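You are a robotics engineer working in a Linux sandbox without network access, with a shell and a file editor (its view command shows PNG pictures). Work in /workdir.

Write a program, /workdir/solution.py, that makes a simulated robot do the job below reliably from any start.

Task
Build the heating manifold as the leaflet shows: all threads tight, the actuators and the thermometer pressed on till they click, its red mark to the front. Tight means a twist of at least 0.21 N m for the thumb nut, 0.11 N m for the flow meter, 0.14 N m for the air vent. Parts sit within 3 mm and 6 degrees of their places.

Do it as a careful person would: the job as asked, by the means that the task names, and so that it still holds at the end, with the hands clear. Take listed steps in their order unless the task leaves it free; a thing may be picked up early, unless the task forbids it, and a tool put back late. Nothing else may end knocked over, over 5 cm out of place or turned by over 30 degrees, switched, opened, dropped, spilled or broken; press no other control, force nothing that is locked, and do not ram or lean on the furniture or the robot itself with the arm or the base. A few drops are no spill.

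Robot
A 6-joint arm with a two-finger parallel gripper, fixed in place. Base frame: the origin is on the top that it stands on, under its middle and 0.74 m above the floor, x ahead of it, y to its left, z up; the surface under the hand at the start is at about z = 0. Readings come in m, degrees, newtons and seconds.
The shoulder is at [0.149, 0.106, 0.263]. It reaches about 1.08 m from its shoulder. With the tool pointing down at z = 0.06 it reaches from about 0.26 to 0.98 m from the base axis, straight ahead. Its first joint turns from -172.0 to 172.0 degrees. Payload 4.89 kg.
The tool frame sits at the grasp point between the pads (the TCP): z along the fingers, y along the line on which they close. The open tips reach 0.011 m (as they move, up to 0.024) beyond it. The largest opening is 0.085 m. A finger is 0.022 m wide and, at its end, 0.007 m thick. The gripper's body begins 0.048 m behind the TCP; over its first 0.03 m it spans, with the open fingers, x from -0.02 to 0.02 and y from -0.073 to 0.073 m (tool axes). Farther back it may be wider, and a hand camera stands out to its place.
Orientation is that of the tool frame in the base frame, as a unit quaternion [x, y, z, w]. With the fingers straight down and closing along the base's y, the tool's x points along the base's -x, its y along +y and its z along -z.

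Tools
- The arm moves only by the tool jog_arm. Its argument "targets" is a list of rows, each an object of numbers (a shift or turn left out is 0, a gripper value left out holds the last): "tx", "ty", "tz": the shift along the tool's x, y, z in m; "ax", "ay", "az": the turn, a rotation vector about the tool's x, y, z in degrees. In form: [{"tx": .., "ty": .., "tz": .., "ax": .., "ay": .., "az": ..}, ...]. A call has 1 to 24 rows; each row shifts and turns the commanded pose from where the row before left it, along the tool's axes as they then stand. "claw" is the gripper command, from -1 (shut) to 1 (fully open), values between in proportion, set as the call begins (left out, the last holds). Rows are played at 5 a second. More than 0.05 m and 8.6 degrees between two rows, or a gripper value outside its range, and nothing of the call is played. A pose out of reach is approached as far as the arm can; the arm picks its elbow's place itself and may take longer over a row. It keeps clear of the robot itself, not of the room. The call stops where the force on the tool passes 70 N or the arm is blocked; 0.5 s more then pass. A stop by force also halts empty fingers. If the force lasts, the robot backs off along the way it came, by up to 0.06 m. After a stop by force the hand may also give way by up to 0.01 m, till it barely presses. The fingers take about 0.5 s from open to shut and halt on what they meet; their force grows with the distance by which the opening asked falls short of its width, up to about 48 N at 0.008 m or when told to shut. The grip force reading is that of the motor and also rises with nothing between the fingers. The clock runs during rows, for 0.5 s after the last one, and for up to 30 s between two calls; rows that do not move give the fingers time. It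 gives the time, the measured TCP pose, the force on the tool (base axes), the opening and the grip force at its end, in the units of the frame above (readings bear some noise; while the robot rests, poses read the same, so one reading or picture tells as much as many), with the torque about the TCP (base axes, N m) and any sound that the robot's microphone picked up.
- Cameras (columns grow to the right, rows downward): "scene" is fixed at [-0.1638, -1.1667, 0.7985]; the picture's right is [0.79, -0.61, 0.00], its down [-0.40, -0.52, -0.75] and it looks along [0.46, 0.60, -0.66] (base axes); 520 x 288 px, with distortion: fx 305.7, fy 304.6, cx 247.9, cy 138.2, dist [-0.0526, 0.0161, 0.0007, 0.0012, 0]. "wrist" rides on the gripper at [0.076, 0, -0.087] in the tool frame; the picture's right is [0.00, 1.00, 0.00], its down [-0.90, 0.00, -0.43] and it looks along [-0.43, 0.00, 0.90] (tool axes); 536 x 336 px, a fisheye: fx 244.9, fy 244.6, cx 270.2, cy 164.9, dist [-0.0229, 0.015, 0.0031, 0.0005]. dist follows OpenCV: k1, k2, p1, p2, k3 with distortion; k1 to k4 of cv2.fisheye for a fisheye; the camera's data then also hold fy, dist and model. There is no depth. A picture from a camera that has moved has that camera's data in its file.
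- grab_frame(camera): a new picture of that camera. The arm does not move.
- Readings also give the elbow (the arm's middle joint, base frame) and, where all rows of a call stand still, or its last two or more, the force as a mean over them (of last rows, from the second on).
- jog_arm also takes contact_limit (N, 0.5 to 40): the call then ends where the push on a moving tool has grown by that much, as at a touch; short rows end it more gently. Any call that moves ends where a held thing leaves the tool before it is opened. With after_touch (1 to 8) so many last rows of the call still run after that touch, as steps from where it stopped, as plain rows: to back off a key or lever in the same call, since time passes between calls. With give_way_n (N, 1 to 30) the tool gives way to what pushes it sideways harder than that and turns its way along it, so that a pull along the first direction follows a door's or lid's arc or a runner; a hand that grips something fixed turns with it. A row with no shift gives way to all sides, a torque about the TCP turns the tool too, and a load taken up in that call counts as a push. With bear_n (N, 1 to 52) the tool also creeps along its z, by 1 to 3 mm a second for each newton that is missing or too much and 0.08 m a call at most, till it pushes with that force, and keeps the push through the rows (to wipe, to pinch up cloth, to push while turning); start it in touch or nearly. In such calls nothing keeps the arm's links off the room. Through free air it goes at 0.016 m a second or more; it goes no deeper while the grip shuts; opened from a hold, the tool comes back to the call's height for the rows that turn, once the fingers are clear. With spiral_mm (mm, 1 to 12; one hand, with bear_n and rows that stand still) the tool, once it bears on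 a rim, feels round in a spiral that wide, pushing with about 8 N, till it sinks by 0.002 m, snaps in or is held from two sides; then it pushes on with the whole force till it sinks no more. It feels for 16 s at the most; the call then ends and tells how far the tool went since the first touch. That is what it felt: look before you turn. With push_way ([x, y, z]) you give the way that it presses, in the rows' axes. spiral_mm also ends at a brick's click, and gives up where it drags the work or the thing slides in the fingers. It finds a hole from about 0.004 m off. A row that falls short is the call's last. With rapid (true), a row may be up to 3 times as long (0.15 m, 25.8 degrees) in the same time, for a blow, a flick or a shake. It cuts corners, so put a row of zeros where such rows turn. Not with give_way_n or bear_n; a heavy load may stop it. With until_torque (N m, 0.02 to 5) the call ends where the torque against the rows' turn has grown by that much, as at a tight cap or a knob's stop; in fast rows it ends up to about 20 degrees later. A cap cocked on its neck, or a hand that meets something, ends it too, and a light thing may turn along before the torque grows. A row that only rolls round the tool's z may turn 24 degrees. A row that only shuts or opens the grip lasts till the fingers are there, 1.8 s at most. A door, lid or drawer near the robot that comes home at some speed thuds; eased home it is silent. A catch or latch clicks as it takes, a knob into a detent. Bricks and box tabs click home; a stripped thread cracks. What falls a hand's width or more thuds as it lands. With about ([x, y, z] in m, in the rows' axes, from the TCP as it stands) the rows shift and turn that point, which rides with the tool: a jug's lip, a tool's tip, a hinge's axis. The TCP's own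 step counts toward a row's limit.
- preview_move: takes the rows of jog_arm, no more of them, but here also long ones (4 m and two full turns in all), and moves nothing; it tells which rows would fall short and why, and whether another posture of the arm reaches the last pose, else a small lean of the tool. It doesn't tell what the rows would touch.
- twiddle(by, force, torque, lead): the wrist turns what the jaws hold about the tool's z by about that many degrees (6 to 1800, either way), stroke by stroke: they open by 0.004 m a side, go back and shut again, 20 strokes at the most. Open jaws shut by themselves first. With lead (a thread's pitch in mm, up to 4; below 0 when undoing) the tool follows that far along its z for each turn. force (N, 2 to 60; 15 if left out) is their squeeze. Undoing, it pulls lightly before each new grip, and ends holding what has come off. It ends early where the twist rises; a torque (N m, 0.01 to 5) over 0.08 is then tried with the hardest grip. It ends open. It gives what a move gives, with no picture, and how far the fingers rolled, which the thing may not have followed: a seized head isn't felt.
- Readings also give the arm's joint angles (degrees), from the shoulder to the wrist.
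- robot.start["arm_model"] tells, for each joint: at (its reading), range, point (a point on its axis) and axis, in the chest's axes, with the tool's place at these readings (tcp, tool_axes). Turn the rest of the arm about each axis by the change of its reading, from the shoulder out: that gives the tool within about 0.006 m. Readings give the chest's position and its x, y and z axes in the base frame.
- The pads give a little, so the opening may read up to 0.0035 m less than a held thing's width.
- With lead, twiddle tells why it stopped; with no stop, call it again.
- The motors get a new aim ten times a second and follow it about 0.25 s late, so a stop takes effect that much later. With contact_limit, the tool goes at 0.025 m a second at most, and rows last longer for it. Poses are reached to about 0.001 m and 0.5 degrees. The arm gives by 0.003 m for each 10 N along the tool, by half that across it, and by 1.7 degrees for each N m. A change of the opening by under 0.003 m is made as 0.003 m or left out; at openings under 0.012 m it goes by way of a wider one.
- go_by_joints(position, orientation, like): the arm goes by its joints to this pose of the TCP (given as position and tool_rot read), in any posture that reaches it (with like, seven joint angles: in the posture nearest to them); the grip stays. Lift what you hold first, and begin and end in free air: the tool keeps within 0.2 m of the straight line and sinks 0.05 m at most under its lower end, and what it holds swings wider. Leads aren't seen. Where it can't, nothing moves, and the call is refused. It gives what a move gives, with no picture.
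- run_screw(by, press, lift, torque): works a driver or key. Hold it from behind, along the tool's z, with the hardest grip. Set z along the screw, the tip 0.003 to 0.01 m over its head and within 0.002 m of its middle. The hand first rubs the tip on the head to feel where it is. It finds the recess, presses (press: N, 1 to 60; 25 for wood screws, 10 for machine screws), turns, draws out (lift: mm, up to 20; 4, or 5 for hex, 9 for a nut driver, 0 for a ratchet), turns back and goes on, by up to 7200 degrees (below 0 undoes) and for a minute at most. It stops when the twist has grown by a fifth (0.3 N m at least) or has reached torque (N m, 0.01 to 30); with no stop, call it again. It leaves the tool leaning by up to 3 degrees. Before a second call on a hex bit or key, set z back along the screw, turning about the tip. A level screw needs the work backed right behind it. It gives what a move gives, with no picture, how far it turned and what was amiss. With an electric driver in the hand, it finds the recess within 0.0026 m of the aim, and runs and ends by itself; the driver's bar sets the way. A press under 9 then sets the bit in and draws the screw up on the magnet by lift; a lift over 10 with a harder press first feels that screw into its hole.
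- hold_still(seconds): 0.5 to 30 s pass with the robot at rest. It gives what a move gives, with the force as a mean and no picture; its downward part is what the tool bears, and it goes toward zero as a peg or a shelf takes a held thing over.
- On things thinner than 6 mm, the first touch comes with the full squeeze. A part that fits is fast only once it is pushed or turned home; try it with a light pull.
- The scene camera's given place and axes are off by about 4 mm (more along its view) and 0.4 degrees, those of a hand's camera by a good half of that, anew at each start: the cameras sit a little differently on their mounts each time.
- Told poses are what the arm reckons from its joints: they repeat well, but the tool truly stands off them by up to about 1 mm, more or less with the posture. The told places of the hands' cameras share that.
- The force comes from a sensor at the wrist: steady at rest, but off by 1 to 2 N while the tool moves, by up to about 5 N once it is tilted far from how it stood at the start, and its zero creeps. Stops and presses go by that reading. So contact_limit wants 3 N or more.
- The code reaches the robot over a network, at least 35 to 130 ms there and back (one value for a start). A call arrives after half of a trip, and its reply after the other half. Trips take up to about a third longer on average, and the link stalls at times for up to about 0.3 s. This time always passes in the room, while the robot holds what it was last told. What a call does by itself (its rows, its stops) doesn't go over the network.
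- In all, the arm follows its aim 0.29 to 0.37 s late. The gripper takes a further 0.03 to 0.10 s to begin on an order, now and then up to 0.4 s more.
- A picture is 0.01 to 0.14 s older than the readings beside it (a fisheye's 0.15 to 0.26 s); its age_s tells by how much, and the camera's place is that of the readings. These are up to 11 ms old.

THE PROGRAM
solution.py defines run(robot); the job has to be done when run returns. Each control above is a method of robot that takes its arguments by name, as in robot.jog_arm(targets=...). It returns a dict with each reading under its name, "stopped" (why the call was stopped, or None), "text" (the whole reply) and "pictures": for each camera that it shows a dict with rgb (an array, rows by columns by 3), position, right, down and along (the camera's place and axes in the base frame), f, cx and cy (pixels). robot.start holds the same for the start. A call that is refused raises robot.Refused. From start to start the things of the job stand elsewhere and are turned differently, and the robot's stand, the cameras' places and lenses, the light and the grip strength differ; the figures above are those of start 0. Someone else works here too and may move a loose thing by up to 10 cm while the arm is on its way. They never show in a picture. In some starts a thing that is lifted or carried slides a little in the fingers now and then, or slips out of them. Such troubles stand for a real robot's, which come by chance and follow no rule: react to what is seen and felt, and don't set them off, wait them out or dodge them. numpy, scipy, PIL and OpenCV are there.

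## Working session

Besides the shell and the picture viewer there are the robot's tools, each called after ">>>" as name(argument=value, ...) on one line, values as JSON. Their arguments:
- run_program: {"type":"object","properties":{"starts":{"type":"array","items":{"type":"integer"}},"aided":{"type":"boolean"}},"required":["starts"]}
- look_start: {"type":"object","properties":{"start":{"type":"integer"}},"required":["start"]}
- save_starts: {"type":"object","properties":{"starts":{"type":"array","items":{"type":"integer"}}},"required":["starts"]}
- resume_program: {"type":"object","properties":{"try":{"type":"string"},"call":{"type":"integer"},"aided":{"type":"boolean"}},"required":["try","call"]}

Start 0 reads:
clock: 0.0
position: [0.4918, -0.1891, 0.3521]
tool_rot: [-0.001, 1.0, -0.001, 0.001]
force: [0.0, 0.0, 0.0]
moment: [0.0, 0.0, 0.0]
opening: 0.0852
grip_force: 0.1
joint angles: [-40.1, -4.0, 0.0, 107.7, 103.9, 90.0, -40.2]
elbow: [0.0419, 0.024, 0.6872]
chest position: [-0.0, -0.0001, 0.263]
chest axes: [[1.0, 0.0, 0.0], [0.0, 1.0, 0.0], [0.0, 0.0, 1.0]]
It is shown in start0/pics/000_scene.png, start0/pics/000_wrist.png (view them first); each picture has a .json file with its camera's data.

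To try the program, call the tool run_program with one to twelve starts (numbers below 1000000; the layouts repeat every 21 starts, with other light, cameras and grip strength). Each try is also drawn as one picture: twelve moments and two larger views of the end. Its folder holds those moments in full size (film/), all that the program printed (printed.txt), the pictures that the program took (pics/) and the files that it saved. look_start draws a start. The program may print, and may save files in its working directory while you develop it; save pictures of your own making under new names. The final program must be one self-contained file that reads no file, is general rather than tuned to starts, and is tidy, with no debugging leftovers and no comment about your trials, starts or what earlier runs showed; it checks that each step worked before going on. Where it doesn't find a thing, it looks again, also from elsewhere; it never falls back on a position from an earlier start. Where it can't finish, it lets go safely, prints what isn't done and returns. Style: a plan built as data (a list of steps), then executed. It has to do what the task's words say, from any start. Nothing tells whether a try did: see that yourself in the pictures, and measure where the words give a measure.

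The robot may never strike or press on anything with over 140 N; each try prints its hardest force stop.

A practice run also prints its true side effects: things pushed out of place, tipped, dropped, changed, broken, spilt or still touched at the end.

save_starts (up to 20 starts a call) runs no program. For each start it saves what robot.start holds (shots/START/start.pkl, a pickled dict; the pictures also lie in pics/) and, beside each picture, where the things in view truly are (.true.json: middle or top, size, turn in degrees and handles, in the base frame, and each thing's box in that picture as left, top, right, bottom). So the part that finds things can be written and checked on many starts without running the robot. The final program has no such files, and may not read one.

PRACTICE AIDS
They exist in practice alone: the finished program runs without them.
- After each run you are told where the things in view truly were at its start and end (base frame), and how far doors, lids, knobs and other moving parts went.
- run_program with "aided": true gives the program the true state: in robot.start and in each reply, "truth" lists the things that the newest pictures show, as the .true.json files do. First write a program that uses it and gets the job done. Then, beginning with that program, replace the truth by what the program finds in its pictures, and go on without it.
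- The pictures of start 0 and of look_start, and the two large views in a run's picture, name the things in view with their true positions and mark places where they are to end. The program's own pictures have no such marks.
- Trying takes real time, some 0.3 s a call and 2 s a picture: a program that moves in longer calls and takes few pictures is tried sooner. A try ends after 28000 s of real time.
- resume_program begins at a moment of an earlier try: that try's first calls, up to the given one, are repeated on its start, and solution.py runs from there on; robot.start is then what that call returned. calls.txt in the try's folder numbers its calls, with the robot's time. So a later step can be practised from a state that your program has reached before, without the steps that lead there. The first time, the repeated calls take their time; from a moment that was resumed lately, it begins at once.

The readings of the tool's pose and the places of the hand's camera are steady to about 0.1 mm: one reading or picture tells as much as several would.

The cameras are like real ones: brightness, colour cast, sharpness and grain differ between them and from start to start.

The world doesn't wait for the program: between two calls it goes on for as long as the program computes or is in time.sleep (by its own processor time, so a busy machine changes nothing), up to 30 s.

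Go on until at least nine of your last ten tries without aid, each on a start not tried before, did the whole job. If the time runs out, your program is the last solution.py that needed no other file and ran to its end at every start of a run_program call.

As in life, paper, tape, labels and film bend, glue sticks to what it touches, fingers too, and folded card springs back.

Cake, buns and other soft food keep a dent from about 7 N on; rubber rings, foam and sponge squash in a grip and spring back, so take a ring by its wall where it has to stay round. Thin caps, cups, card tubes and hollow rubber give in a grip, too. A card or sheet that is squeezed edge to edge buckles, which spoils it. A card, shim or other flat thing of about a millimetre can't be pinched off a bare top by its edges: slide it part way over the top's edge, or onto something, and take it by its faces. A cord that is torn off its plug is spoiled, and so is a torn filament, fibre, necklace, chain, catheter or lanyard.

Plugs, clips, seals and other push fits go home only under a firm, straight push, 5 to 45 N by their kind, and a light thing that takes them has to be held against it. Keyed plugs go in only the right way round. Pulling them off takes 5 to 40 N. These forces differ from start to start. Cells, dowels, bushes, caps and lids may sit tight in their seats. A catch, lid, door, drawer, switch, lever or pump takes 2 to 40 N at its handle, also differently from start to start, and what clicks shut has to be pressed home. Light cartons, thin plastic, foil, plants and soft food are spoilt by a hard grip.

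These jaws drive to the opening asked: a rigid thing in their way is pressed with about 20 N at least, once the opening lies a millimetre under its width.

```bash
cd /workdir; ls -laR . | head -50; for f in start0/pics/*.json; do echo $f; cat $f; echo; done; nproc; free -g; python3 -c "import cv2, numpy, scipy; print(cv2.__version__, numpy.__version__, scipy.__version__)"
```

```text
.:
total 16
drwxr-xr-x  4 agent agent 4096 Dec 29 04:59 .
drwxr-xr-x 22 root  root  4096 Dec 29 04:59 ..
drwxr-xr-x  2 agent agent 4096 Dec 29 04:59 pics
drwxr-xr-x  3 agent agent 4096 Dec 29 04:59 start0

./pics:
total 8
drwxr-xr-x 2 agent agent 4096 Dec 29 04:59 .
drwxr-xr-x 4 agent agent 4096 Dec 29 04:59 ..

./start0:
total 12
drwxr-xr-x 3 agent agent 4096 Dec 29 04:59 .
drwxr-xr-x 4 agent agent 4096 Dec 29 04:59 ..
drwxr-xr-x 2 agent agent 4096 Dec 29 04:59 pics

./start0/pics:
total 516
drwxr-xr-x 2 agent agent   4096 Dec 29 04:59 .
drwxr-xr-x 3 agent agent   4096 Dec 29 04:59 ..
-rw-r--r-- 1 agent agent    277 Jan  1  1970 000_scene.json
-rw-r--r-- 1 agent agent 241432 Jan  1  1970 000_scene.png
-rw-r--r-- 1 agent agent    271 Jan  1  1970 000_wrist.json
-rw-r--r-- 1 agent agent 269708 Jan  1  1970 000_wrist.png
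start0/pics/000_scene.json
{"position": [-0.1638, -1.1667, 0.7985], "right": [0.7908, -0.6121, 0.0], "down": [-0.4027, -0.5203, -0.7531], "along": [0.4609, 0.5956, -0.6579], "f": 305.7, "cx": 247.9, "cy": 138.2, "fy": 304.6, "dist": [-0.0526, 0.0161, 0.0007, 0.0012, 0], "model": "radial", "age_s": 0.02}
start0/pics/000_wrist.json
{"position": [0.4162, -0.1886, 0.4383], "right": [-0.0006, 1.0, -0.0006], "down": [0.9019, 0.0007, 0.432], "along": [0.432, -0.0003, -0.9019], "f": 244.9, "cx": 270.2, "cy": 164.9, "fy": 244.6, "dist": [-0.0229, 0.015, 0.0031, 0.0005], "model": "fisheye", "age_s": 0.221}
2
               total        used        free      shared  buff/cache   available
Mem:               3           0           3           0           0           3
Swap:              0           0           0
4.12.0 2.3.5 1.16.1
```

View /workdir/start0/pics/000_scene.png

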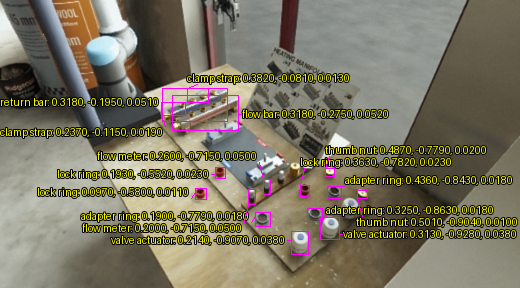

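View /workdir/start0/pics/000_wrist.png

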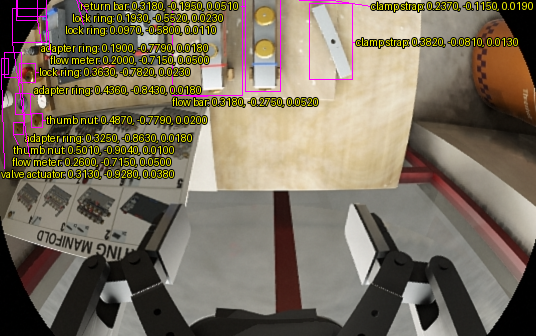

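>>> save_starts(starts=[0,1,2,3,4,5,6,7,8,9,10,11,12,13,14,15,16,17,18,19])

```text
shots/0: start.pkl, pics/000_scene.true.json, pics/000_wrist.true.json
shots/1: start.pkl, pics/000_scene.true.json, pics/000_wrist.true.json
shots/2: start.pkl, pics/000_scene.true.json, pics/000_wrist.true.json
shots/3: start.pkl, pics/000_scene.true.json, pics/000_wrist.true.json
shots/4: start.pkl, pics/000_scene.true.json, pics/000_wrist.true.json
shots/5: start.pkl, pics/000_scene.true.json, pics/000_wrist.true.json
shots/6: start.pkl, pics/000_scene.true.json, pics/000_wrist.true.json
shots/7: start.pkl, pics/000_scene.true.json, pics/000_wrist.true.json
shots/8: start.pkl, pics/000_scene.true.json, pics/000_wrist.true.json
shots/9: start.pkl, pics/000_scene.true.json, pics/000_wrist.true.json
shots/10: start.pkl, pics/000_scene.true.json, pics/000_wrist.true.json
shots/11: start.pkl, pics/000_scene.true.json, pics/000_wrist.true.json
shots/12: start.pkl, pics/000_scene.true.json, pics/000_wrist.true.json
shots/13: start.pkl, pics/000_scene.true.json, pics/000_wrist.true.json
shots/14: start.pkl, pics/000_scene.true.json, pics/000_wrist.true.json
shots/15: start.pkl, pics/000_scene.true.json, pics/000_wrist.true.json
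shots/16: start.pkl, pics/000_scene.true.json, pics/000_wrist.true.json
shots/17: start.pkl, pics/000_scene.true.json, pics/000_wrist.true.json
shots/18: start.pkl, pics/000_scene.true.json, pics/000_wrist.true.json
shots/19: start.pkl, pics/000_scene.true.json, pics/000_wrist.true.json
```

>>> look_start(start=1)

```text
clock: 0.0
position: [0.4122, -0.2243, 0.3176]
tool_rot: [-0.001, 1.0, 0.0, -0.001]
force: [0.0, 0.0, 0.0]
moment: [0.0, 0.0, 0.0]
opening: 0.0851
grip_force: 0.1
joint angles: [-51.2, -10.4, 0.0, 118.4, 107.9, 90.0, -51.3]
elbow: [0.0169, 0.0638, 0.6808]
chest position: [-0.0, 0.0001, 0.2631]
chest axes: [[1.0, 0.0, 0.0], [0.0, 1.0, 0.0], [0.0, 0.0, 1.0]]
pictures: runs/002_start1/pics/000_scene.png, runs/002_start1/pics/000_wrist.png
```

```bash
cd /workdir; ls shots/0 shots/0/pics runs runs/*; cat shots/0/pics/000_scene.true.json; echo; python3 -c "
import pickle
d=pickle.load(open('shots/0/start.pkl','rb'))
for k,v in d.items():
    if k=='pictures':
        for c,p in v.items(): print(c,{a:(b if a!='rgb' else b.shape) for a,b in p.items()})
    else: print(k,repr(v))
"
```

```text
runs:
002_start1

runs/002_start1:
pics

shots/0:
pics
start.pkl

shots/0/pics:
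000_scene.json
000_scene.png
000_scene.true.json
000_wrist.json
000_wrist.png
000_wrist.true.json
{"time_s": 0.0, "things": [{"name": "flow bar", "centre": [0.318, -0.275, 0.052], "size": [0.301, 0.036, 0.07], "yaw": 0.0, "tilt": 0, "foot_top_z": [0.017, 0.087], "box": [172, 95, 238, 130]}, {"name": "return bar", "centre": [0.318, -0.195, 0.051], "size": [0.301, 0.036, 0.067], "yaw": 0.0, "tilt": 0, "foot_top_z": [0.017, 0.084], "box": [162, 88, 227, 121]}, {"name": "clamp strap", "centre": [0.237, -0.115, 0.019], "size": [0.024, 0.134, 0.013], "yaw": -90.0, "tilt": 0, "foot_top_z": [0.012, 0.025], "box": [161, 102, 185, 115]}, {"name": "clamp strap", "centre": [0.382, -0.081, 0.013], "size": [0.024, 0.134, 0.013], "yaw": -64.0, "tilt": 6, "foot_top_z": [0.0, 0.027], "box": [187, 88, 208, 102]}, {"name": "lock ring", "centre": [0.193, -0.552, 0.023], "size": [0.03, 0.03, 0.022], "yaw": 102.0, "tilt": 0, "foot_top_z": [0.012, 0.034], "box": [215, 167, 225, 178]}, {"name": "adapter ring", "centre": [0.19, -0.779, 0.018], "size": [0.043, 0.043, 0.012], "yaw": -78.0, "tilt": 0, "foot_top_z": [0.012, 0.024], "box": [255, 212, 270, 226]}, {"name": "lock ring", "centre": [0.097, -0.58, 0.011], "size": [0.03, 0.03, 0.022], "yaw": -179.0, "tilt": 0, "foot_top_z": [0.0, 0.022], "box": [195, 188, 206, 199]}, {"name": "adapter ring", "centre": [0.325, -0.863, 0.018], "size": [0.043, 0.043, 0.012], "yaw": -94.0, "tilt": 0, "foot_top_z": [0.012, 0.024], "box": [307, 208, 322, 221]}, {"name": "lock ring", "centre": [0.363, -0.782, 0.023], "size": [0.03, 0.03, 0.022], "yaw": 124.0, "tilt": 0, "foot_top_z": [0.012, 0.034], "box": [300, 185, 309, 196]}, {"name": "adapter ring", "centre": [0.436, -0.843, 0.018], "size": [0.043, 0.043, 0.012], "yaw": -141.0, "tilt": 0, "foot_top_z": [0.012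, 0.024], "box": [327, 186, 341, 198]}, {"name": "thumb nut", "centre": [0.501, -0.904, 0.01], "size": [0.03, 0.03, 0.016], "yaw": -91.0, "tilt": 18, "foot_top_z": [-0.002, 0.023], "box": [357, 190, 367, 198]}, {"name": "thumb nut", "centre": [0.487, -0.779, 0.02], "size": [0.03, 0.03, 0.016], "yaw": 124.0, "tilt": 0, "foot_top_z": [0.012, 0.028], "box": [325, 168, 334, 176]}, {"name": "flow meter", "centre": [0.2, -0.715, 0.05], "size": [0.022, 0.022, 0.062], "yaw": -90.0, "tilt": 0, "foot_top_z": [0.019, 0.081], "box": [248, 189, 255, 204]}, {"name": "valve actuator", "centre": [0.214, -0.907, 0.038], "size": [0.043, 0.043, 0.051], "yaw": -12.0, "tilt": 0, "foot_top_z": [0.012, 0.063], "box": [291, 231, 308, 254]}, {"name": "flow meter", "centre": [0.26, -0.715, 0.05], "size": [0.022, 0.022, 0.062], "yaw": -90.0, "tilt": 0, "foot_top_z": [0.019, 0.081], "box": [263, 179, 270, 194]}, {"name": "valve actuator", "centre": [0.313, -0.928, 0.038], "size": [0.043, 0.043, 0.051], "yaw": -128.0, "tilt": 0, "foot_top_z": [0.012, 0.063], "box": [320, 217, 339, 239]}]}
stopped None
text 'clock: 0.0\nposition: [0.4918, -0.1891, 0.3521]\ntool_rot: [-0.001, 1.0, -0.001, 0.001]\nforce: [0.0, 0.0, 0.0]\nmoment: [0.0, 0.0, 0.0]\nopening: 0.0852\ngrip_force: 0.1\njoint angles: [-40.1, -4.0, 0.0, 107.7, 103.9, 90.0, -40.2]\nelbow: [0.0419, 0.024, 0.6872]\nchest position: [-0.0, -0.0001, 0.263]\nchest axes: [[1.0, 0.0, 0.0], [0.0, 1.0, 0.0], [0.0, 0.0, 1.0]]'
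clock 0.0
position [0.4918, -0.1891, 0.3521]
tool_rot [-0.001, 1.0, -0.001, 0.001]
force [0.0, 0.0, 0.0]
moment [0.0, 0.0, 0.0]
opening 0.0852
grip_force 0.1
joint angles [-40.1, -4.0, 0.0, 107.7, 103.9, 90.0, -40.2]
elbow [0.0419, 0.024, 0.6872]
chest position [-0.0, -0.0001, 0.263]
chest axes [[1.0, 0.0, 0.0], [0.0, 1.0, 0.0], [0.0, 0.0, 1.0]]
scene {'position': array([-0.1638, -1.1667,  0.7985]), 'right': array([ 0.7908, -0.6121,  0.    ]), 'down': array([-0.4027, -0.5203, -0.7531]), 'along': array([ 0.4609,  0.5956, -0.6579]), 'f': 305.7, 'cx': 247.9, 'cy': 138.2, 'fy': 304.6, 'dist': array([-0.0526,  0.0161,  0.0007,  0.0012,  0.    ]), 'model': 'radial', 'age_s': 0.02, 'rgb': (288, 520, 3)}
wrist {'position': array([ 0.4162, -0.1886,  0.4383]), 'right': array([-6.e-04,  1.e+00, -6.e-04]), 'down': array([9.019e-01, 7.000e-04, 4.320e-01]), 'along': array([ 4.320e-01, -3.000e-04, -9.019e-01]), 'f': 244.9, 'cx': 270.2, 'cy': 164.9, 'fy': 244.6, 'dist': array([-0.0229,  0.015 ,  0.0031,  0.0005]), 'model': 'fisheye', 'age_s': 0.221, 'rgb': (336, 536, 3)}
arm_model {'at': [-40.13, -3.99, 0.0, 107.71, 103.9, 89.98, -40.19], 'range': [[-170.0, 170.0], [-95.0, 112.0], [0.0, 0.0], [2.0, 164.0], [-66.0, 273.0], [-170.0, 170.0], [-175.0, 175.0]], 'point': [[0.06, 0.0, 0.0], [0.1489, 0.1055, 0.0], [0.1489, 0.1055, 0.0], [0.0419, 0.0244, 0.424], [0.3331, -0.221, 0.3311], [0.4149, -0.1239, 0.3311], [0.4916, -0.1886, 0.2314]], 'axis': [[0.0, 0.0, 1.0], [0.6445, 0.7646, 0.0], [0.0, 0.0, 0.0], [0.6445, 0.7646, 0.0], [-0.6445, -0.7646, 0.0], [-0.7646, 0.6445, -0.0031], [0.0026, -0.0018, -1.0]], 'slides': [False, False, False, False, False, False, False], 'tcp': [0.492, -0.1888, 0.0893], 'tool_axes': [[-1.0, -0.0011, -0.0026], [-0.0011, 1.0, -0.0018], [0.0026, -0.0018, -1.0]]}
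```

```bash
cd /workdir; mkdir -p v; python3 -c "
import cv2
im=cv2.imread('shots/0/pics/000_scene.png')
cv2.imwrite('v/s0.png',cv2.resize(im[30:288,120:420],None,fx=4,fy=4,interpolation=cv2.INTER_CUBIC))
im=cv2.imread('shots/0/pics/000_wrist.png')
cv2.imwrite('v/w0.png',cv2.resize(im,None,fx=2.5,fy=2.5,interpolation=cv2.INTER_CUBIC))
"
```

```text
(no output)
```

View /workdir/v/s0.png

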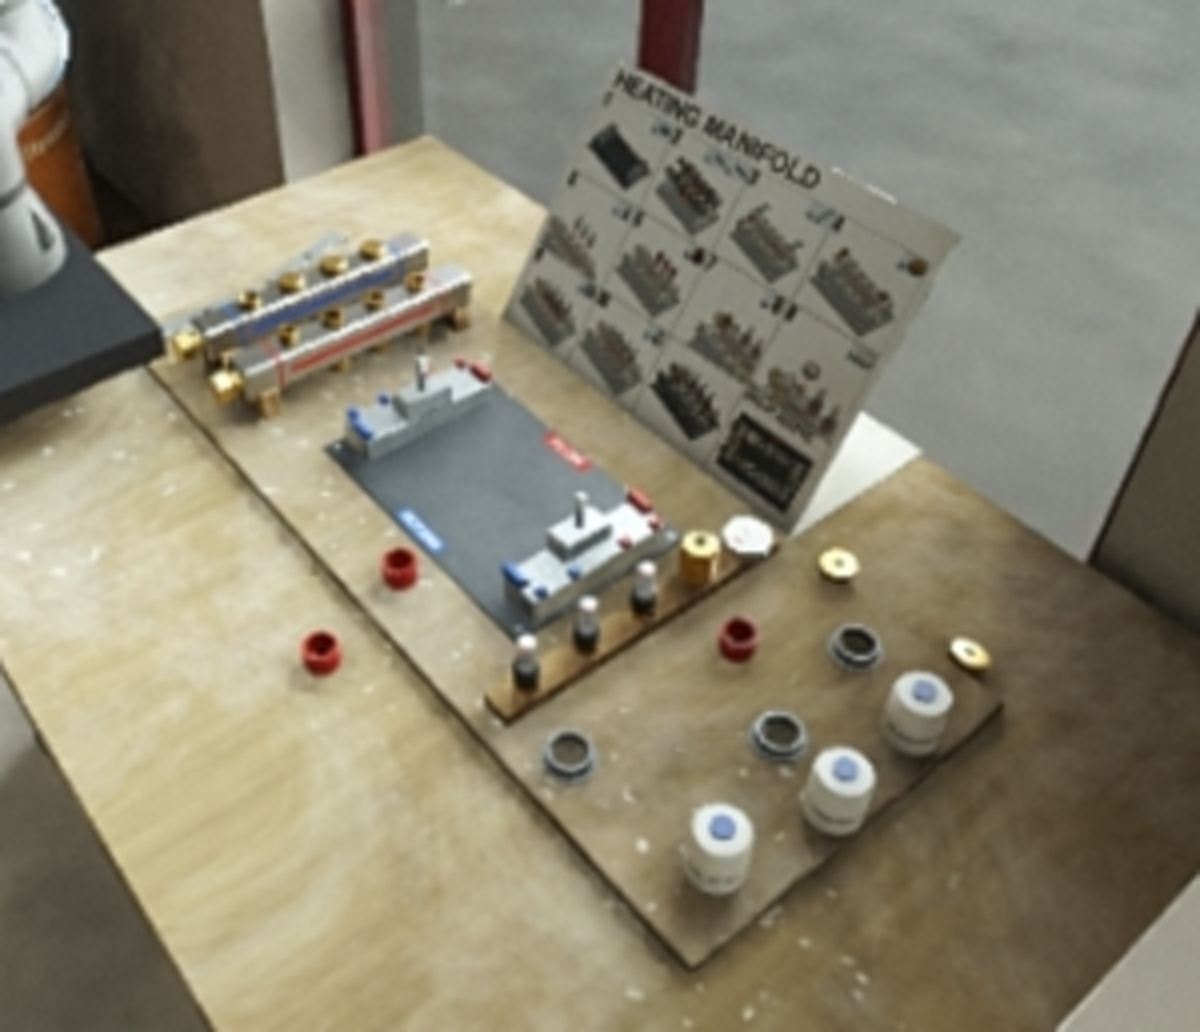

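View /workdir/v/w0.png

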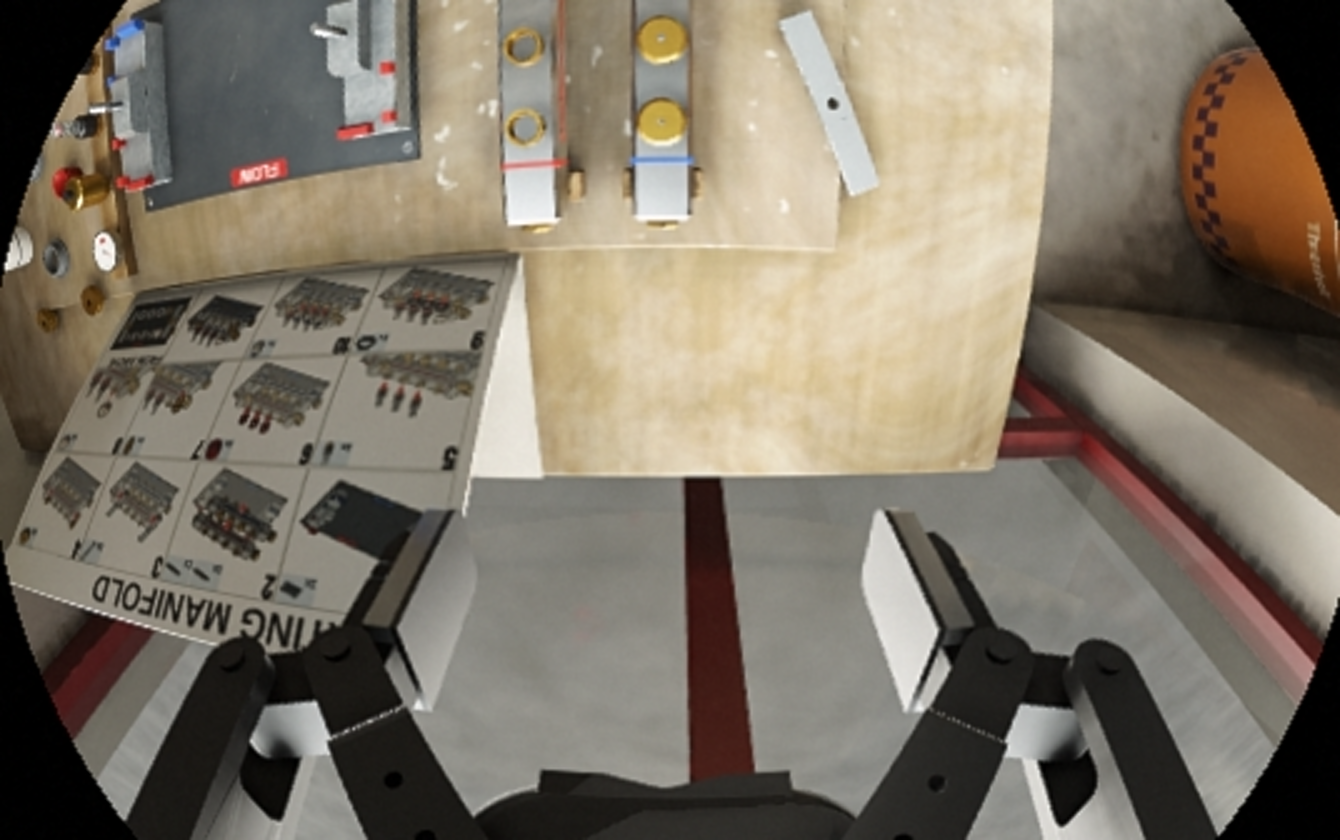

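```bash
cd /workdir; python3 -c "
import cv2, numpy as np
for k in range(2):
    ims=[cv2.imread(f'shots/{i}/pics/000_scene.png') for i in range(k*9,k*9+9)]
    print([i.shape for i in ims])
    cv2.imwrite(f'v/all{k}.png',np.vstack([np.hstack(ims[r*3:r*3+3]) for r in range(3)]))
"
python3 -c "
import json,pickle
for i in range(20):
    d=pickle.load(open(f'shots/{i}/start.pkl','rb'))
    print(i,d['position'],d['tool_rot'],d['scene']['position'],d['scene']['along'],d['scene']['f'],d['wrist']['f'],d['chest position'])
for i in range(6):
    print('---',i)
    for t in json.load(open(f'shots/{i}/pics/000_scene.true.json'))['things']:
        print(t['name'],t['centre'],t['yaw'],t['tilt'],t['foot_top_z'])
"
```

```text
[(288, 520, 3), (288, 520, 3), (288, 520, 3), (288, 520, 3), (288, 520, 3), (288, 520, 3), (288, 520, 3), (288, 520, 3), (288, 520, 3)]
[(288, 520, 3), (288, 520, 3), (288, 520, 3), (288, 520, 3), (288, 520, 3), (288, 520, 3), (288, 520, 3), (288, 520, 3), (288, 520, 3)]Traceback (most recent call last):
  File "<string>", line 5, in <module>
    print(i,d['position'],d['tool_rot'],d['scene']['position'],d['scene']['along'],d['scene']['f'],d['wrist']['f'],d['chest position'])
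                                        ~^^^^^^^^^
KeyError: 'scene'
```

View /workdir/v/all0.png

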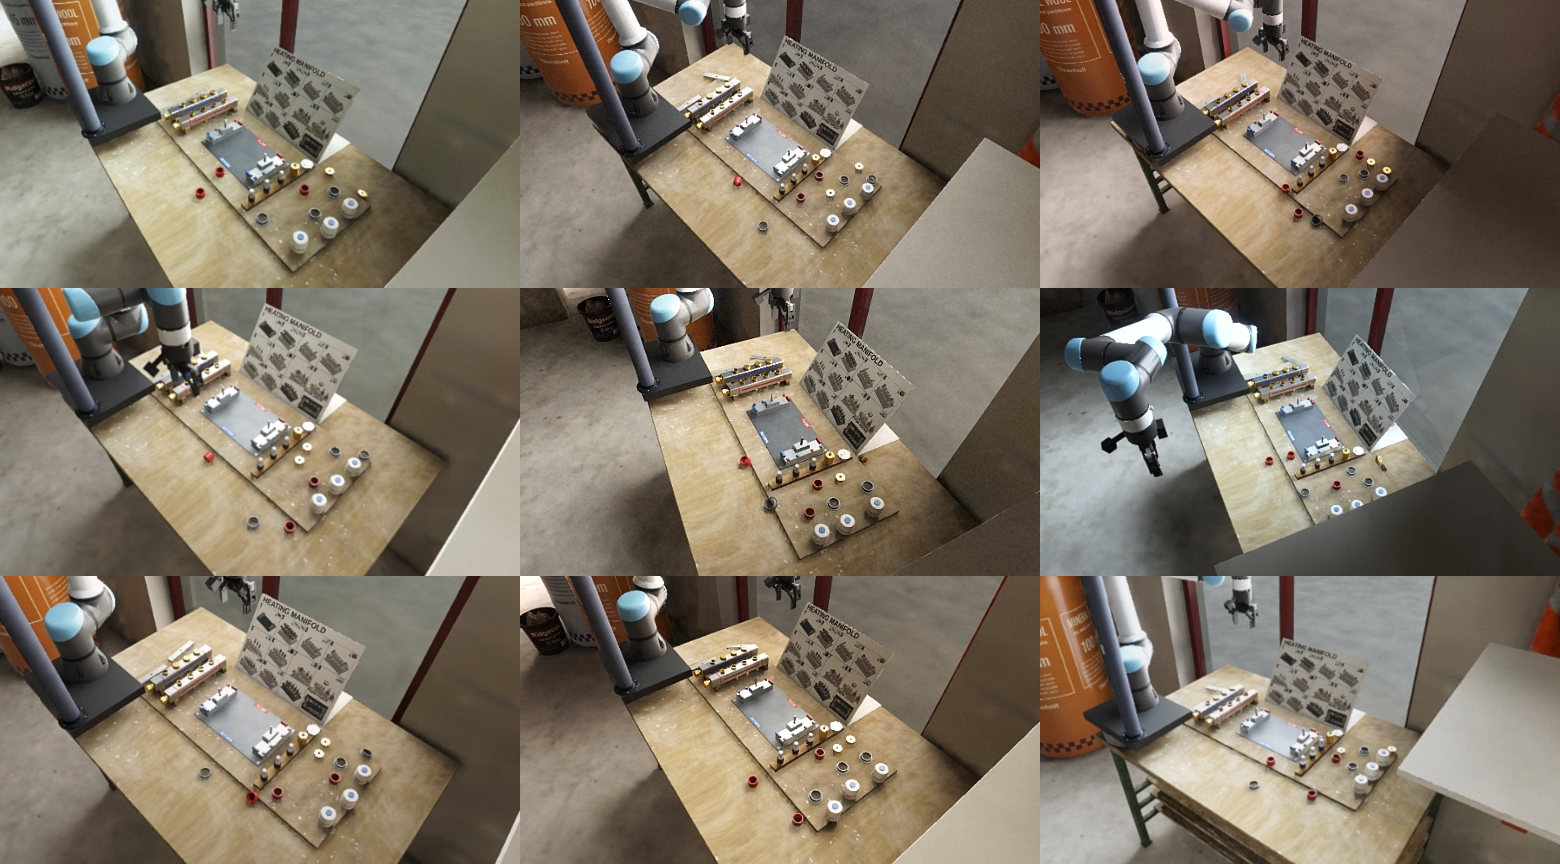

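View /workdir/v/all1.png

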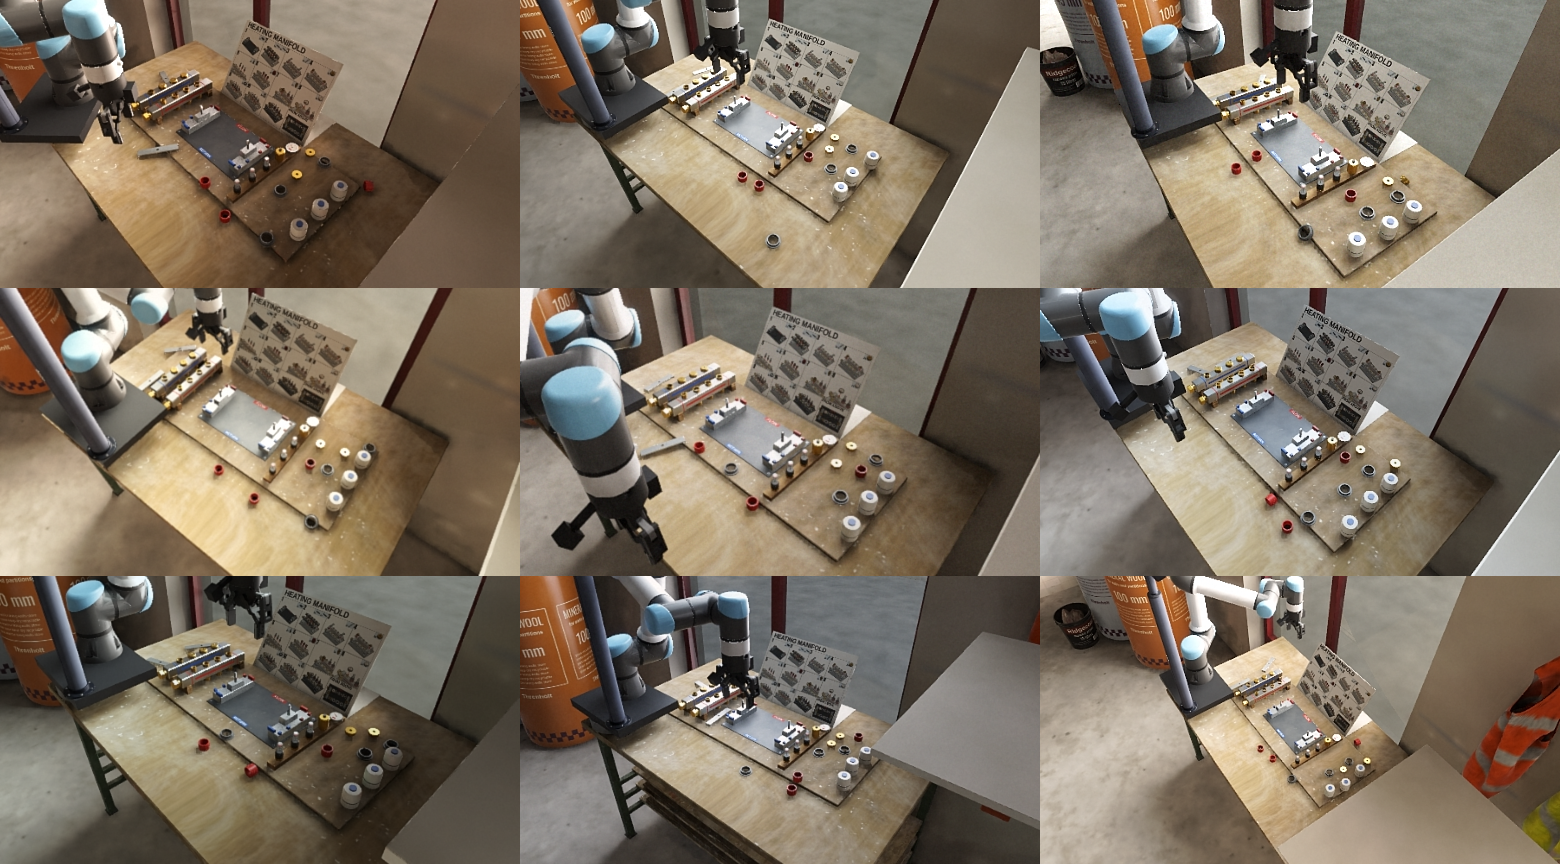

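```bash
cd /workdir; python3 -c "
import json,pickle
for i in range(20):
    d=pickle.load(open(f'shots/{i}/start.pkl','rb'));p=d['pictures']
    print(i,d['position'],d['tool_rot'],p['scene']['position'],p['scene']['f'],p['wrist']['f'],d['chest position'],d['joint angles'])
import collections
by=collections.defaultdict(list)
for i in range(20):
    seen={}
    for c in ('scene','wrist'):
      for t in json.load(open(f'shots/{i}/pics/000_{c}.true.json'))['things']:
        seen[(t['name'],tuple(t['centre']))]=t
    for t in seen.values(): by[t['name']].append((i,t))
for n,l in by.items():
    print('==',n,l[0][1]['size'])
    cur=None;s=''
    for i,t in l:
        if i!=cur: 
            if s: print(s)
            s=f'{i}:';cur=i
        s+=' (%d,%d,%d y%d t%d)'%(*[round(1000*x) for x in t['centre']],t['yaw'],t['tilt'])
    print(s)
"
```

```text
0 [0.4918, -0.1891, 0.3521] [-0.001, 1.0, -0.001, 0.001] [-0.1638 -1.1667  0.7985] 305.7 244.9 [-0.0, -0.0001, 0.263] [-40.1, -4.0, 0.0, 107.7, 103.9, 90.0, -40.2]
1 [0.4122, -0.2243, 0.3176] [-0.001, 1.0, 0.0, -0.001] [-0.3358 -1.1364  1.2127] 384.3 244.9 [-0.0, 0.0001, 0.2631] [-51.2, -10.4, 0.0, 118.4, 107.9, 90.0, -51.3]
2 [0.4654, -0.2169, 0.2673] [0.0, 1.0, 0.0, 0.0] [-0.4183 -1.1435  1.1494] 384.3 244.9 [-0.0001, -0.0001, 0.2629] [-45.1, -1.2, 0.0, 118.3, 117.1, 90.0, -45.1]
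3 [0.1103, -0.5076, 0.3079] [0.0, 1.0, 0.001, 0.0] [-0.2167 -1.0877  0.8855] 319.7 244.9 [-0.0001, -0.0, 0.2629] [-99.6, 3.4, 0.0, 107.1, 110.5, 90.0, -99.5]
4 [0.3848, -0.3298, 0.3351] [0.0, 1.0, 0.0, 0.001] [-0.0553 -1.19    0.8874] 318.6 244.9 [0.0, 0.0001, 0.2629] [-62.3, -4.5, 0.0, 110.7, 106.3, 90.0, -62.3]
5 [-0.2658, -0.729, 0.4469] [0.0, 1.0, 0.0, 0.0] [-0.1762 -1.3968  1.2359] 384.3 244.9 [0.0001, 0.0001, 0.2628] [-123.7, 50.1, 0.0, 16.8, 67.0, 90.0, -123.7]
6 [0.4268, -0.3797, 0.3591] [0.0, 1.0, 0.0, 0.0] [-0.193  -1.0172  0.9489] 347.7 244.9 [-0.0001, 0.0001, 0.263] [-60.7, 3.8, 0.0, 98.9, 102.7, 90.0, -60.7]
7 [0.5735, -0.2484, 0.2623] [0.0, 1.0, -0.001, 0.0] [-0.1698 -1.1731  0.8695] 318.5 244.9 [0.0, 0.0001, 0.2629] [-39.4, 13.8, 0.0, 102.1, 116.0, 90.0, -39.4]
8 [0.4788, -0.2187, 0.3624] [0.0, 1.0, -0.001, -0.001] [-0.6432 -1.2706  0.9281] 384.3 244.9 [0.0001, -0.0, 0.2631] [-44.0, -4.1, 0.0, 106.2, 102.2, 90.1, -44.0]
9 [0.3805, -0.3697, 0.2905] [0.0, 1.0, 0.0, 0.0] [ 0.685  -0.9697  0.8495] 347.9 244.9 [-0.0002, -0.0, 0.2631] [-65.0, 1.5, 0.0, 111.9, 113.3, 90.0, -65.0]
10 [0.1542, -0.5686, 0.3458] [0.0, 1.0, 0.0, 0.0] [-0.3446 -1.1267  0.8287] 318.5 244.9 [0.0, -0.0001, 0.263] [-94.0, 10.8, 0.0, 92.8, 103.6, 90.0, -94.0]
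11 [0.1998, -0.5568, 0.3522] [0.0, 1.0, 0.0, 0.0] [-0.1757 -1.1045  0.76  ] 342.7 244.9 [0.0, -0.0002, 0.263] [-89.4, 10.3, 0.0, 92.5, 102.8, 90.0, -89.4]
12 [0.3498, -0.2664, 0.2591] [0.0, 1.0, 0.0, 0.0] [-0.2502 -0.8704  1.0033] 349.2 244.9 [-0.0001, 0.0, 0.263] [-62.5, -10.6, 0.0, 127.9, 117.3, 90.0, -62.5]
13 [-0.1725, -0.7565, 0.2679] [-0.001, 1.0, 0.0, 0.0] [-0.2754 -1.1273  0.7914] 371.4 244.9 [-0.0001, 0.0001, 0.263] [-116.8, 43.5, 0.0, 55.4, 99.0, 90.0, -116.9]
14 [-0.0233, -0.56, 0.3101] [0.0, 1.0, 0.0, -0.001] [-0.1451 -1.1043  0.8596] 327.5 244.9 [0.0002, -0.0, 0.263] [-112.1, 10.8, 0.0, 98.3, 109.2, 90.0, -112.2]
15 [0.1866, -0.5985, 0.3638] [0.0, 1.0, 0.0, 0.0] [-0.3397 -1.1855  0.7347] 384.3 244.9 [0.0001, 0.0002, 0.263] [-90.7, 15.1, 0.0, 84.8, 99.9, 90.0, -90.7]
16 [0.0515, -0.6438, 0.315] [0.0, 1.0, 0.0, 0.0] [-0.6205 -1.312   0.8747] 384.3 244.9 [-0.0002, 0.0002, 0.263] [-102.8, 20.9, 0.0, 84.4, 105.3, 90.0, -102.8]
17 [0.5046, -0.2535, 0.357] [0.0, 1.0, 0.0, 0.0] [-0.3908 -1.4654  1.593 ] 384.3 244.9 [0.0001, 0.0001, 0.263] [-44.9, 1.6, 0.0, 101.5, 103.1, 90.0, -44.9]
18 [0.4514, 0.1839, 0.2873] [0.0, 1.0, 0.0, 0.001] [ 0.6872 -0.9143  0.9171] 365.6 244.9 [0.0, 0.0001, 0.2628] [7.2, -6.6, 0.0, 120.1, 113.6, 90.0, 7.2]
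19 [0.0345, -0.6052, 0.2994] [0.001, 1.0, 0.0, 0.0] [-0.3726 -1.0063  0.7728] 360.4 244.9 [-0.0001, -0.0001, 0.2629] [-105.2, 16.5, 0.0, 92.7, 109.2, 90.0, -105.1]
== flow bar [0.301, 0.036, 0.07]
0: (318,-275,52 y0 t0)
1: (318,-225,52 y0 t0)
2: (318,-175,52 y0 t0)
3: (318,-275,52 y0 t0)
4: (318,-275,52 y0 t0)
5: (318,-225,52 y0 t0)
6: (318,-275,52 y0 t0)
7: (318,-275,52 y0 t0)
8: (318,-275,52 y0 t0)
9: (419,30,52 y45 t0)
10: (318,-275,52 y0 t0)
11: (318,-175,52 y0 t0)
12: (318,-175,52 y0 t0)
13: (318,-275,52 y0 t0)
14: (318,-275,52 y0 t0)
15: (318,-275,52 y0 t0)
16: (318,-275,52 y0 t0)
17: (317,-275,52 y0 t0)
18: (419,30,52 y45 t0)
19: (318,-225,52 y0 t0)
== return bar [0.301, 0.036, 0.067]
0: (318,-195,51 y0 t0)
1: (318,-145,51 y0 t0)
2: (318,-95,51 y0 t0)
3: (318,-195,51 y0 t0)
4: (318,-195,51 y0 t0)
5: (318,-145,51 y0 t0)
6: (318,-195,51 y0 t0)
7: (318,-195,51 y0 t0)
8: (318,-195,51 y0 t0)
9: (362,87,51 y45 t0)
10: (318,-195,51 y0 t0)
11: (318,-95,51 y0 t0)
12: (318,-95,51 y0 t0)
13: (318,-195,51 y0 t0)
14: (318,-195,51 y0 t0)
15: (318,-195,51 y0 t0)
16: (318,-195,51 y0 t0)
17: (317,-195,51 y0 t0)
18: (362,87,51 y45 t0)
19: (318,-145,51 y0 t0)
== clamp strap [0.024, 0.134, 0.013]
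0: (237,-115,19 y-90 t0) (382,-81,13 y-64 t6)
1: (237,-65,19 y-90 t0) (444,-14,13 y22 t5)
2: (237,-15,19 y-90 t0) (471,0,13 y143 t5)
3: (237,-115,19 y-90 t0) (451,-98,13 y160 t5)
4: (237,-115,19 y-90 t0) (431,-90,13 y-130 t6)
5: (237,-65,19 y-90 t0) (442,-29,13 y26 t5)
6: (237,-115,19 y-90 t0) (402,-90,19 y99 t0)
7: (237,-115,19 y-90 t0) (447,-94,13 y-129 t8)
8: (237,-115,19 y-90 t0) (433,-64,13 y-172 t5)
9: (378,-192,13 y99 t5) (329,209,13 y-153 t5)
10: (237,-115,19 y-90 t0) (456,-76,10 y-107 t0)
11: (237,-15,19 y-90 t0) (429,6,13 y140 t5)
12: (237,-15,19 y-90 t0) (442,24,13 y-139 t5)
13: (99,-357,13 y-114 t5) (286,-64,13 y-78 t5)
14: (277,-84,13 y-164 t5) (403,-115,19 y-90 t0)
15: (245,-69,13 y14 t5) (435,-68,13 y-129 t5)
16: (254,-331,19 y97 t0) (394,-86,13 y167 t5)
17: (237,-115,19 y-90 t0) (460,-69,13 y121 t5)
18: (249,86,19 y-45 t0) (416,261,13 y159 t5)
19: (269,-45,13 y29 t5) (419,-59,19 y-103 t0)
== lock ring [0.03, 0.03, 0.022]
0: (193,-552,23 y102 t0) (97,-580,11 y-179 t0) (363,-782,23 y124 t0)
1: (234,-725,23 y-136 t0) (126,-510,15 y-56 t90) (350,-712,23 y-12 t0)
2: (155,-587,23 y48 t0) (118,-685,11 y163 t0) (469,-682,23 y18 t0)
3: (116,-558,15 y93 t90) (125,-905,11 y152 t0) (284,-865,23 y-14 t0)
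4: (136,-590,17 y144 t29) (236,-848,23 y-167 t0) (307,-773,23 y97 t0)
5: (107,-552,11 y92 t0) (192,-570,23 y13 t0) (292,-764,23 y160 t0)
6: (138,-726,17 y-102 t33) (195,-773,23 y-96 t0) (348,-866,23 y-136 t0)
7: (95,-715,11 y164 t0) (128,-891,11 y-129 t0) (324,-763,23 y86 t0)
8: (124,-804,11 y-37 t0) (167,-599,23 y-160 t0) (319,-780,23 y-90 t0)
9: (549,-329,23 y82 t0) (615,-437,11 y24 t0) (1039,-326,15 y88 t90)
10: (106,-646,11 y-92 t0) (115,-711,11 y-48 t0) (310,-762,23 y0 t0)
11: (182,-391,23 y27 t0) (106,-395,11 y38 t0) (319,-680,23 y-90 t0)
12: (101,-619,11 y-158 t0) (110,-469,11 y-109 t0) (301,-693,23 y-80 t0)
13: (134,-698,11 y-141 t0) (166,-447,23 y123 t0) (409,-846,23 y-179 t0)
14: (123,-725,15 y-89 t90) (105,-817,11 y27 t0) (389,-768,23 y2 t0)
15: (97,-526,11 y-53 t0) (126,-689,15 y87 t90) (319,-780,23 y-90 t0)
16: (113,-803,11 y-87 t0) (164,-789,23 y-19 t0) (487,-836,23 y41 t0)
17: (104,-539,11 y-104 t0) (121,-621,11 y130 t0) (519,-784,15 y-96 t90)
18: (576,-390,11 y49 t0) (440,-270,15 y130 t90) (1026,-291,15 y-48 t90)
19: (109,-645,11 y128 t0) (176,-473,23 y57 t0) (282,-713,23 y120 t0)
== adapter ring [0.043, 0.043, 0.012]
0: (190,-779,18 y-78 t0) (325,-863,18 y-94 t0) (436,-843,18 y-141 t0)
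1: (68,-704,6 y-30 t0) (480,-858,18 y-86 t0) (405,-787,18 y175 t0)
2: (139,-748,14 y-104 t23) (340,-705,18 y167 t0) (410,-747,18 y-90 t0)
3: (63,-821,6 y137 t0) (432,-840,18 y145 t0) (489,-917,18 y-22 t0)
4: (146,-768,17 y35 t33) (320,-847,18 y-90 t0) (448,-842,18 y131 t0)
5: (171,-743,18 y145 t0) (376,-727,18 y128 t0) (410,-797,18 y-90 t0)
6: (101,-565,6 y-66 t0) (499,-887,14 y163 t26) (410,-847,18 y-90 t0)
7: (216,-867,18 y-75 t0) (351,-841,18 y-61 t0) (442,-857,18 y121 t0)
8: (51,-617,6 y-90 t0) (320,-847,18 y-90 t0) (427,-840,18 y72 t0)
9: (730,-506,18 y-29 t0) (773,-350,18 y-58 t0) (919,-235,18 y-151 t0)
10: (2,-864,6 y-14 t0) (320,-847,18 y-90 t0) (446,-853,18 y-166 t0)
11: (144,-703,16 y-57 t29) (320,-747,18 y-90 t0) (432,-754,18 y-102 t0)
12: (142,-797,15 y-132 t27) (320,-747,18 y-90 t0) (475,-819,18 y44 t0)
13: (176,-573,18 y126 t0) (483,-851,18 y-79 t0) (302,-853,18 y-49 t0)
14: (164,-837,18 y-78 t0) (305,-844,18 y-32 t0) (410,-847,18 y-90 t0)
15: (168,-540,18 y-161 t0) (391,-853,18 y-174 t0) (473,-884,18 y175 t0)
16: (93,-624,6 y178 t0) (321,-769,18 y166 t0) (392,-832,18 y10 t0)
17: (132,-764,12 y-60 t18) (294,-840,18 y-65 t0) (410,-847,18 y-90 t0)
18: (735,-429,18 y165 t0) (800,-384,18 y-131 t0) (885,-218,18 y-67 t0)
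19: (33,-723,6 y170 t0) (284,-805,18 y-171 t0) (346,-723,18 y-120 t0)
== thumb nut [0.03, 0.03, 0.016]
0: (501,-904,10 y-91 t18) (487,-779,20 y124 t0)
1: (489,-791,20 y-58 t0) (322,-788,20 y-85 t0)
2: (477,-802,20 y72 t0) (469,-735,20 y25 t0)
3: (375,-764,20 y-29 t0) (315,-781,20 y1 t0)
4: (386,-780,20 y-90 t0) (501,-745,13 y-74 t68)
5: (499,-763,13 y103 t69) (504,-719,12 y111 t48)
6: (386,-780,20 y-90 t0) (436,-769,20 y-31 t0)
7: (386,-780,20 y-90 t0) (448,-780,20 y-90 t0)
8: (367,-774,20 y-156 t0) (486,-923,20 y-113 t0)
9: (825,-295,20 y129 t0) (875,-202,20 y-135 t0)
10: (385,-798,20 y-109 t0) (448,-780,20 y-90 t0)
11: (446,-701,20 y-6 t0) (499,-720,13 y-144 t58)
12: (386,-680,20 y-90 t0) (406,-761,20 y154 t0)
13: (386,-780,20 y-90 t0) (474,-772,20 y15 t0)
14: (488,-887,20 y155 t0) (448,-780,20 y-90 t0)
15: (477,-823,20 y92 t0) (432,-775,20 y-76 t0)
16: (386,-780,20 y-90 t0) (448,-780,20 y-90 t0)
17: (355,-868,20 y-169 t0) (479,-897,20 y27 t0)
18: (958,-291,20 y-115 t0) (820,-295,20 y-72 t0)
19: (506,-831,14 y-84 t90) (448,-730,20 y-90 t0)
== flow meter [0.022, 0.022, 0.062]
0: (200,-715,50 y-90 t0) (260,-715,50 y-90 t0)
1: (200,-665,50 y-90 t0) (260,-665,50 y-90 t0)
2: (200,-615,50 y-90 t0) (260,-615,50 y-90 t0)
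3: (200,-715,50 y-90 t0) (260,-715,50 y-90 t0)
4: (200,-715,50 y-90 t0) (260,-715,50 y-90 t0)
5: (200,-665,50 y-90 t0) (260,-665,50 y-90 t0)
6: (200,-715,50 y-90 t0) (260,-715,50 y-90 t0)
7: (200,-715,50 y-90 t0) (260,-715,50 y-90 t0)
8: (200,-715,50 y-90 t0) (260,-715,50 y-90 t0)
9: (647,-364,50 y-45 t0) (689,-322,50 y-45 t0)
10: (200,-715,50 y-90 t0) (260,-715,50 y-90 t0)
11: (200,-615,50 y-90 t0) (260,-615,50 y-90 t0)
12: (200,-615,50 y-90 t0) (260,-615,50 y-90 t0)
13: (200,-715,50 y-90 t0) (260,-715,50 y-90 t0)
14: (200,-715,50 y-90 t0) (260,-715,50 y-90 t0)
15: (200,-715,50 y-90 t0) (260,-715,50 y-90 t0)
16: (200,-715,50 y-90 t0) (260,-715,50 y-90 t0)
17: (200,-715,50 y-90 t0) (260,-715,50 y-90 t0)
18: (647,-364,50 y-45 t0) (689,-322,50 y-45 t0)
19: (200,-665,50 y-90 t0) (260,-665,50 y-90 t0)
== valve actuator [0.043, 0.043, 0.051]
0: (214,-907,38 y-12 t0) (313,-928,38 y-128 t0)
1: (230,-870,38 y-90 t0) (320,-870,38 y-90 t0)
2: (230,-820,38 y-90 t0) (320,-820,38 y-90 t0)
3: (230,-920,38 y-90 t0) (320,-920,38 y-90 t0)
4: (230,-920,38 y-90 t0) (309,-925,38 y157 t0)
5: (230,-870,38 y-90 t0) (306,-882,38 y134 t0)
6: (230,-920,38 y-90 t0) (316,-935,38 y113 t0)
7: (218,-937,38 y-62 t0) (306,-918,38 y-177 t0)
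8: (239,-919,38 y13 t0) (320,-920,38 y-90 t0)
9: (813,-488,38 y-45 t0) (877,-424,38 y-45 t0)
10: (246,-923,38 y90 t0) (320,-920,38 y-90 t0)
11: (218,-810,38 y6 t0) (320,-820,38 y-90 t0)
12: (230,-820,38 y-90 t0) (320,-820,38 y-90 t0)
13: (226,-930,38 y-30 t0) (320,-920,38 y-90 t0)
14: (222,-931,38 y-8 t0) (320,-920,38 y-90 t0)
15: (230,-920,38 y-90 t0) (320,-920,38 y-90 t0)
16: (230,-920,38 y-90 t0) (310,-905,38 y60 t0)
17: (230,-920,38 y-90 t0) (307,-937,38 y135 t0)
18: (813,-488,38 y-45 t0) (877,-424,38 y-45 t0)
19: (247,-884,38 y-178 t0) (320,-870,38 y-90 t0)
```

```bash
mkdir -p /workdir/dev; cd /workdir; cat > dev/cam.py <<'EOF'
import numpy as np, cv2, json, pickle
class Cam:
    def __init__(s, d):
        s.rgb = d.get('rgb'); s.p = np.array(d['position'], float)
        s.R = np.array([d['right'], d['down'], d['along']], float).T
        u,_,vt=np.linalg.svd(s.R); s.R=u@vt
        s.K = np.array([[d['f'],0,d['cx']],[0,d.get('fy',d['f']),d['cy']],[0,0,1.]])
        s.D = np.array(d.get('dist',[0,0,0,0,0]), float); s.fish = d.get('model')=='fisheye'
    def project(s, P):
        P=np.asarray(P,float); q=(P-s.p)@s.R
        x,y,z=q[...,0],q[...,1],q[...,2]
        if s.fish:
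            r=np.hypot(x,y)+1e-12; t=np.arctan2(r,z); k=s.D; t2=t*t
            td=t*(1+t2*(k[0]+t2*(k[1]+t2*(k[2]+t2*k[3])))); u,v=x*td/r,y*td/r
        else:
            x,y=x/z,y/z; k1,k2,p1,p2,k3=s.D; r2=x*x+y*y; f=1+r2*(k1+r2*(k2+r2*k3))
            u=x*f+2*p1*x*y+p2*(r2+2*x*x); v=y*f+p1*(r2+2*y*y)+2*p2*x*y
        return np.stack([u*s.K[0,0]+s.K[0,2], v*s.K[1,1]+s.K[1,2]],-1)
    def rays(s, uv):
        uv=np.asarray(uv,float); sh=uv.shape[:-1]; a=uv.reshape(-1,1,2)
        n=(cv2.fisheye.undistortPoints(a,s.K,s.D) if s.fish else cv2.undistortPoints(a,s.K,s.D)).reshape(-1,2)
        d=np.c_[n,np.ones(len(n))]@s.R.T; d/=np.linalg.norm(d,axis=1,keepdims=True)
        return d.reshape(*sh,3)
    def on_z(s, uv, z):
        d=s.rays(uv); return s.p+d*((z-s.p[2])/d[...,2:3])
def load(path):
    d=json.load(open(path[:-4]+'.json')); d['rgb']=cv2.imread(path)[...,::-1].copy(); return Cam(d)
def tri(obs):
    A=np.zeros((3,3));b=np.zeros(3)
    for c,uv in obs:
        d=c.rays(uv); M=np.eye(3)-np.outer(d,d); A+=M;b+=M@c.p
    return np.linalg.solve(A,b)
EOF
cd dev; python3 -c "
from cam import *
s=load('../shots/0/pics/000_scene.png');w=load('../shots/0/pics/000_wrist.png')
S=lambda u,v:(u/4+120,v/4+30); W=lambda u,v:(u/2.5,v/2.5)
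print(tri([(s,S(503,320)),(w,W(520,254))]))
print(tri([(s,S(790,530)),(w,W(135,293))]))
print(tri([(s,S(960,237)),(w,W(-5,580))]))
for uv in [(327,448),(520,638),(680,545),(150,367),(692,965),(1002,705),(430,137),(920,455),(100,255)]: print(uv,s.on_z(S(*uv),0.012))
"

```

```text
[ 0.494617   -0.30031909  0.01226117]
[ 0.49579969 -0.71434587  0.01454671]
[ 0.64313518 -0.71892981  0.26940225]
(327, 448) [ 0.23258313 -0.36331399  0.012     ]
(520, 638) [ 0.23546258 -0.66200989  0.012     ]
(680, 545) [ 0.41235872 -0.66573954  0.012     ]
(150, 367) [ 0.15183167 -0.13933316  0.012     ]
(692, 965) [ 0.15476542 -0.94809727  0.012     ]
(1002, 705) [ 0.49200275 -0.94743722  0.012     ]
(430, 137) [0.67526877 0.09912273 0.012     ]
(920, 455) [ 0.67803379 -0.72085778  0.012     ]
(100, 255) [0.19814581 0.0983474  0.012     ]
```

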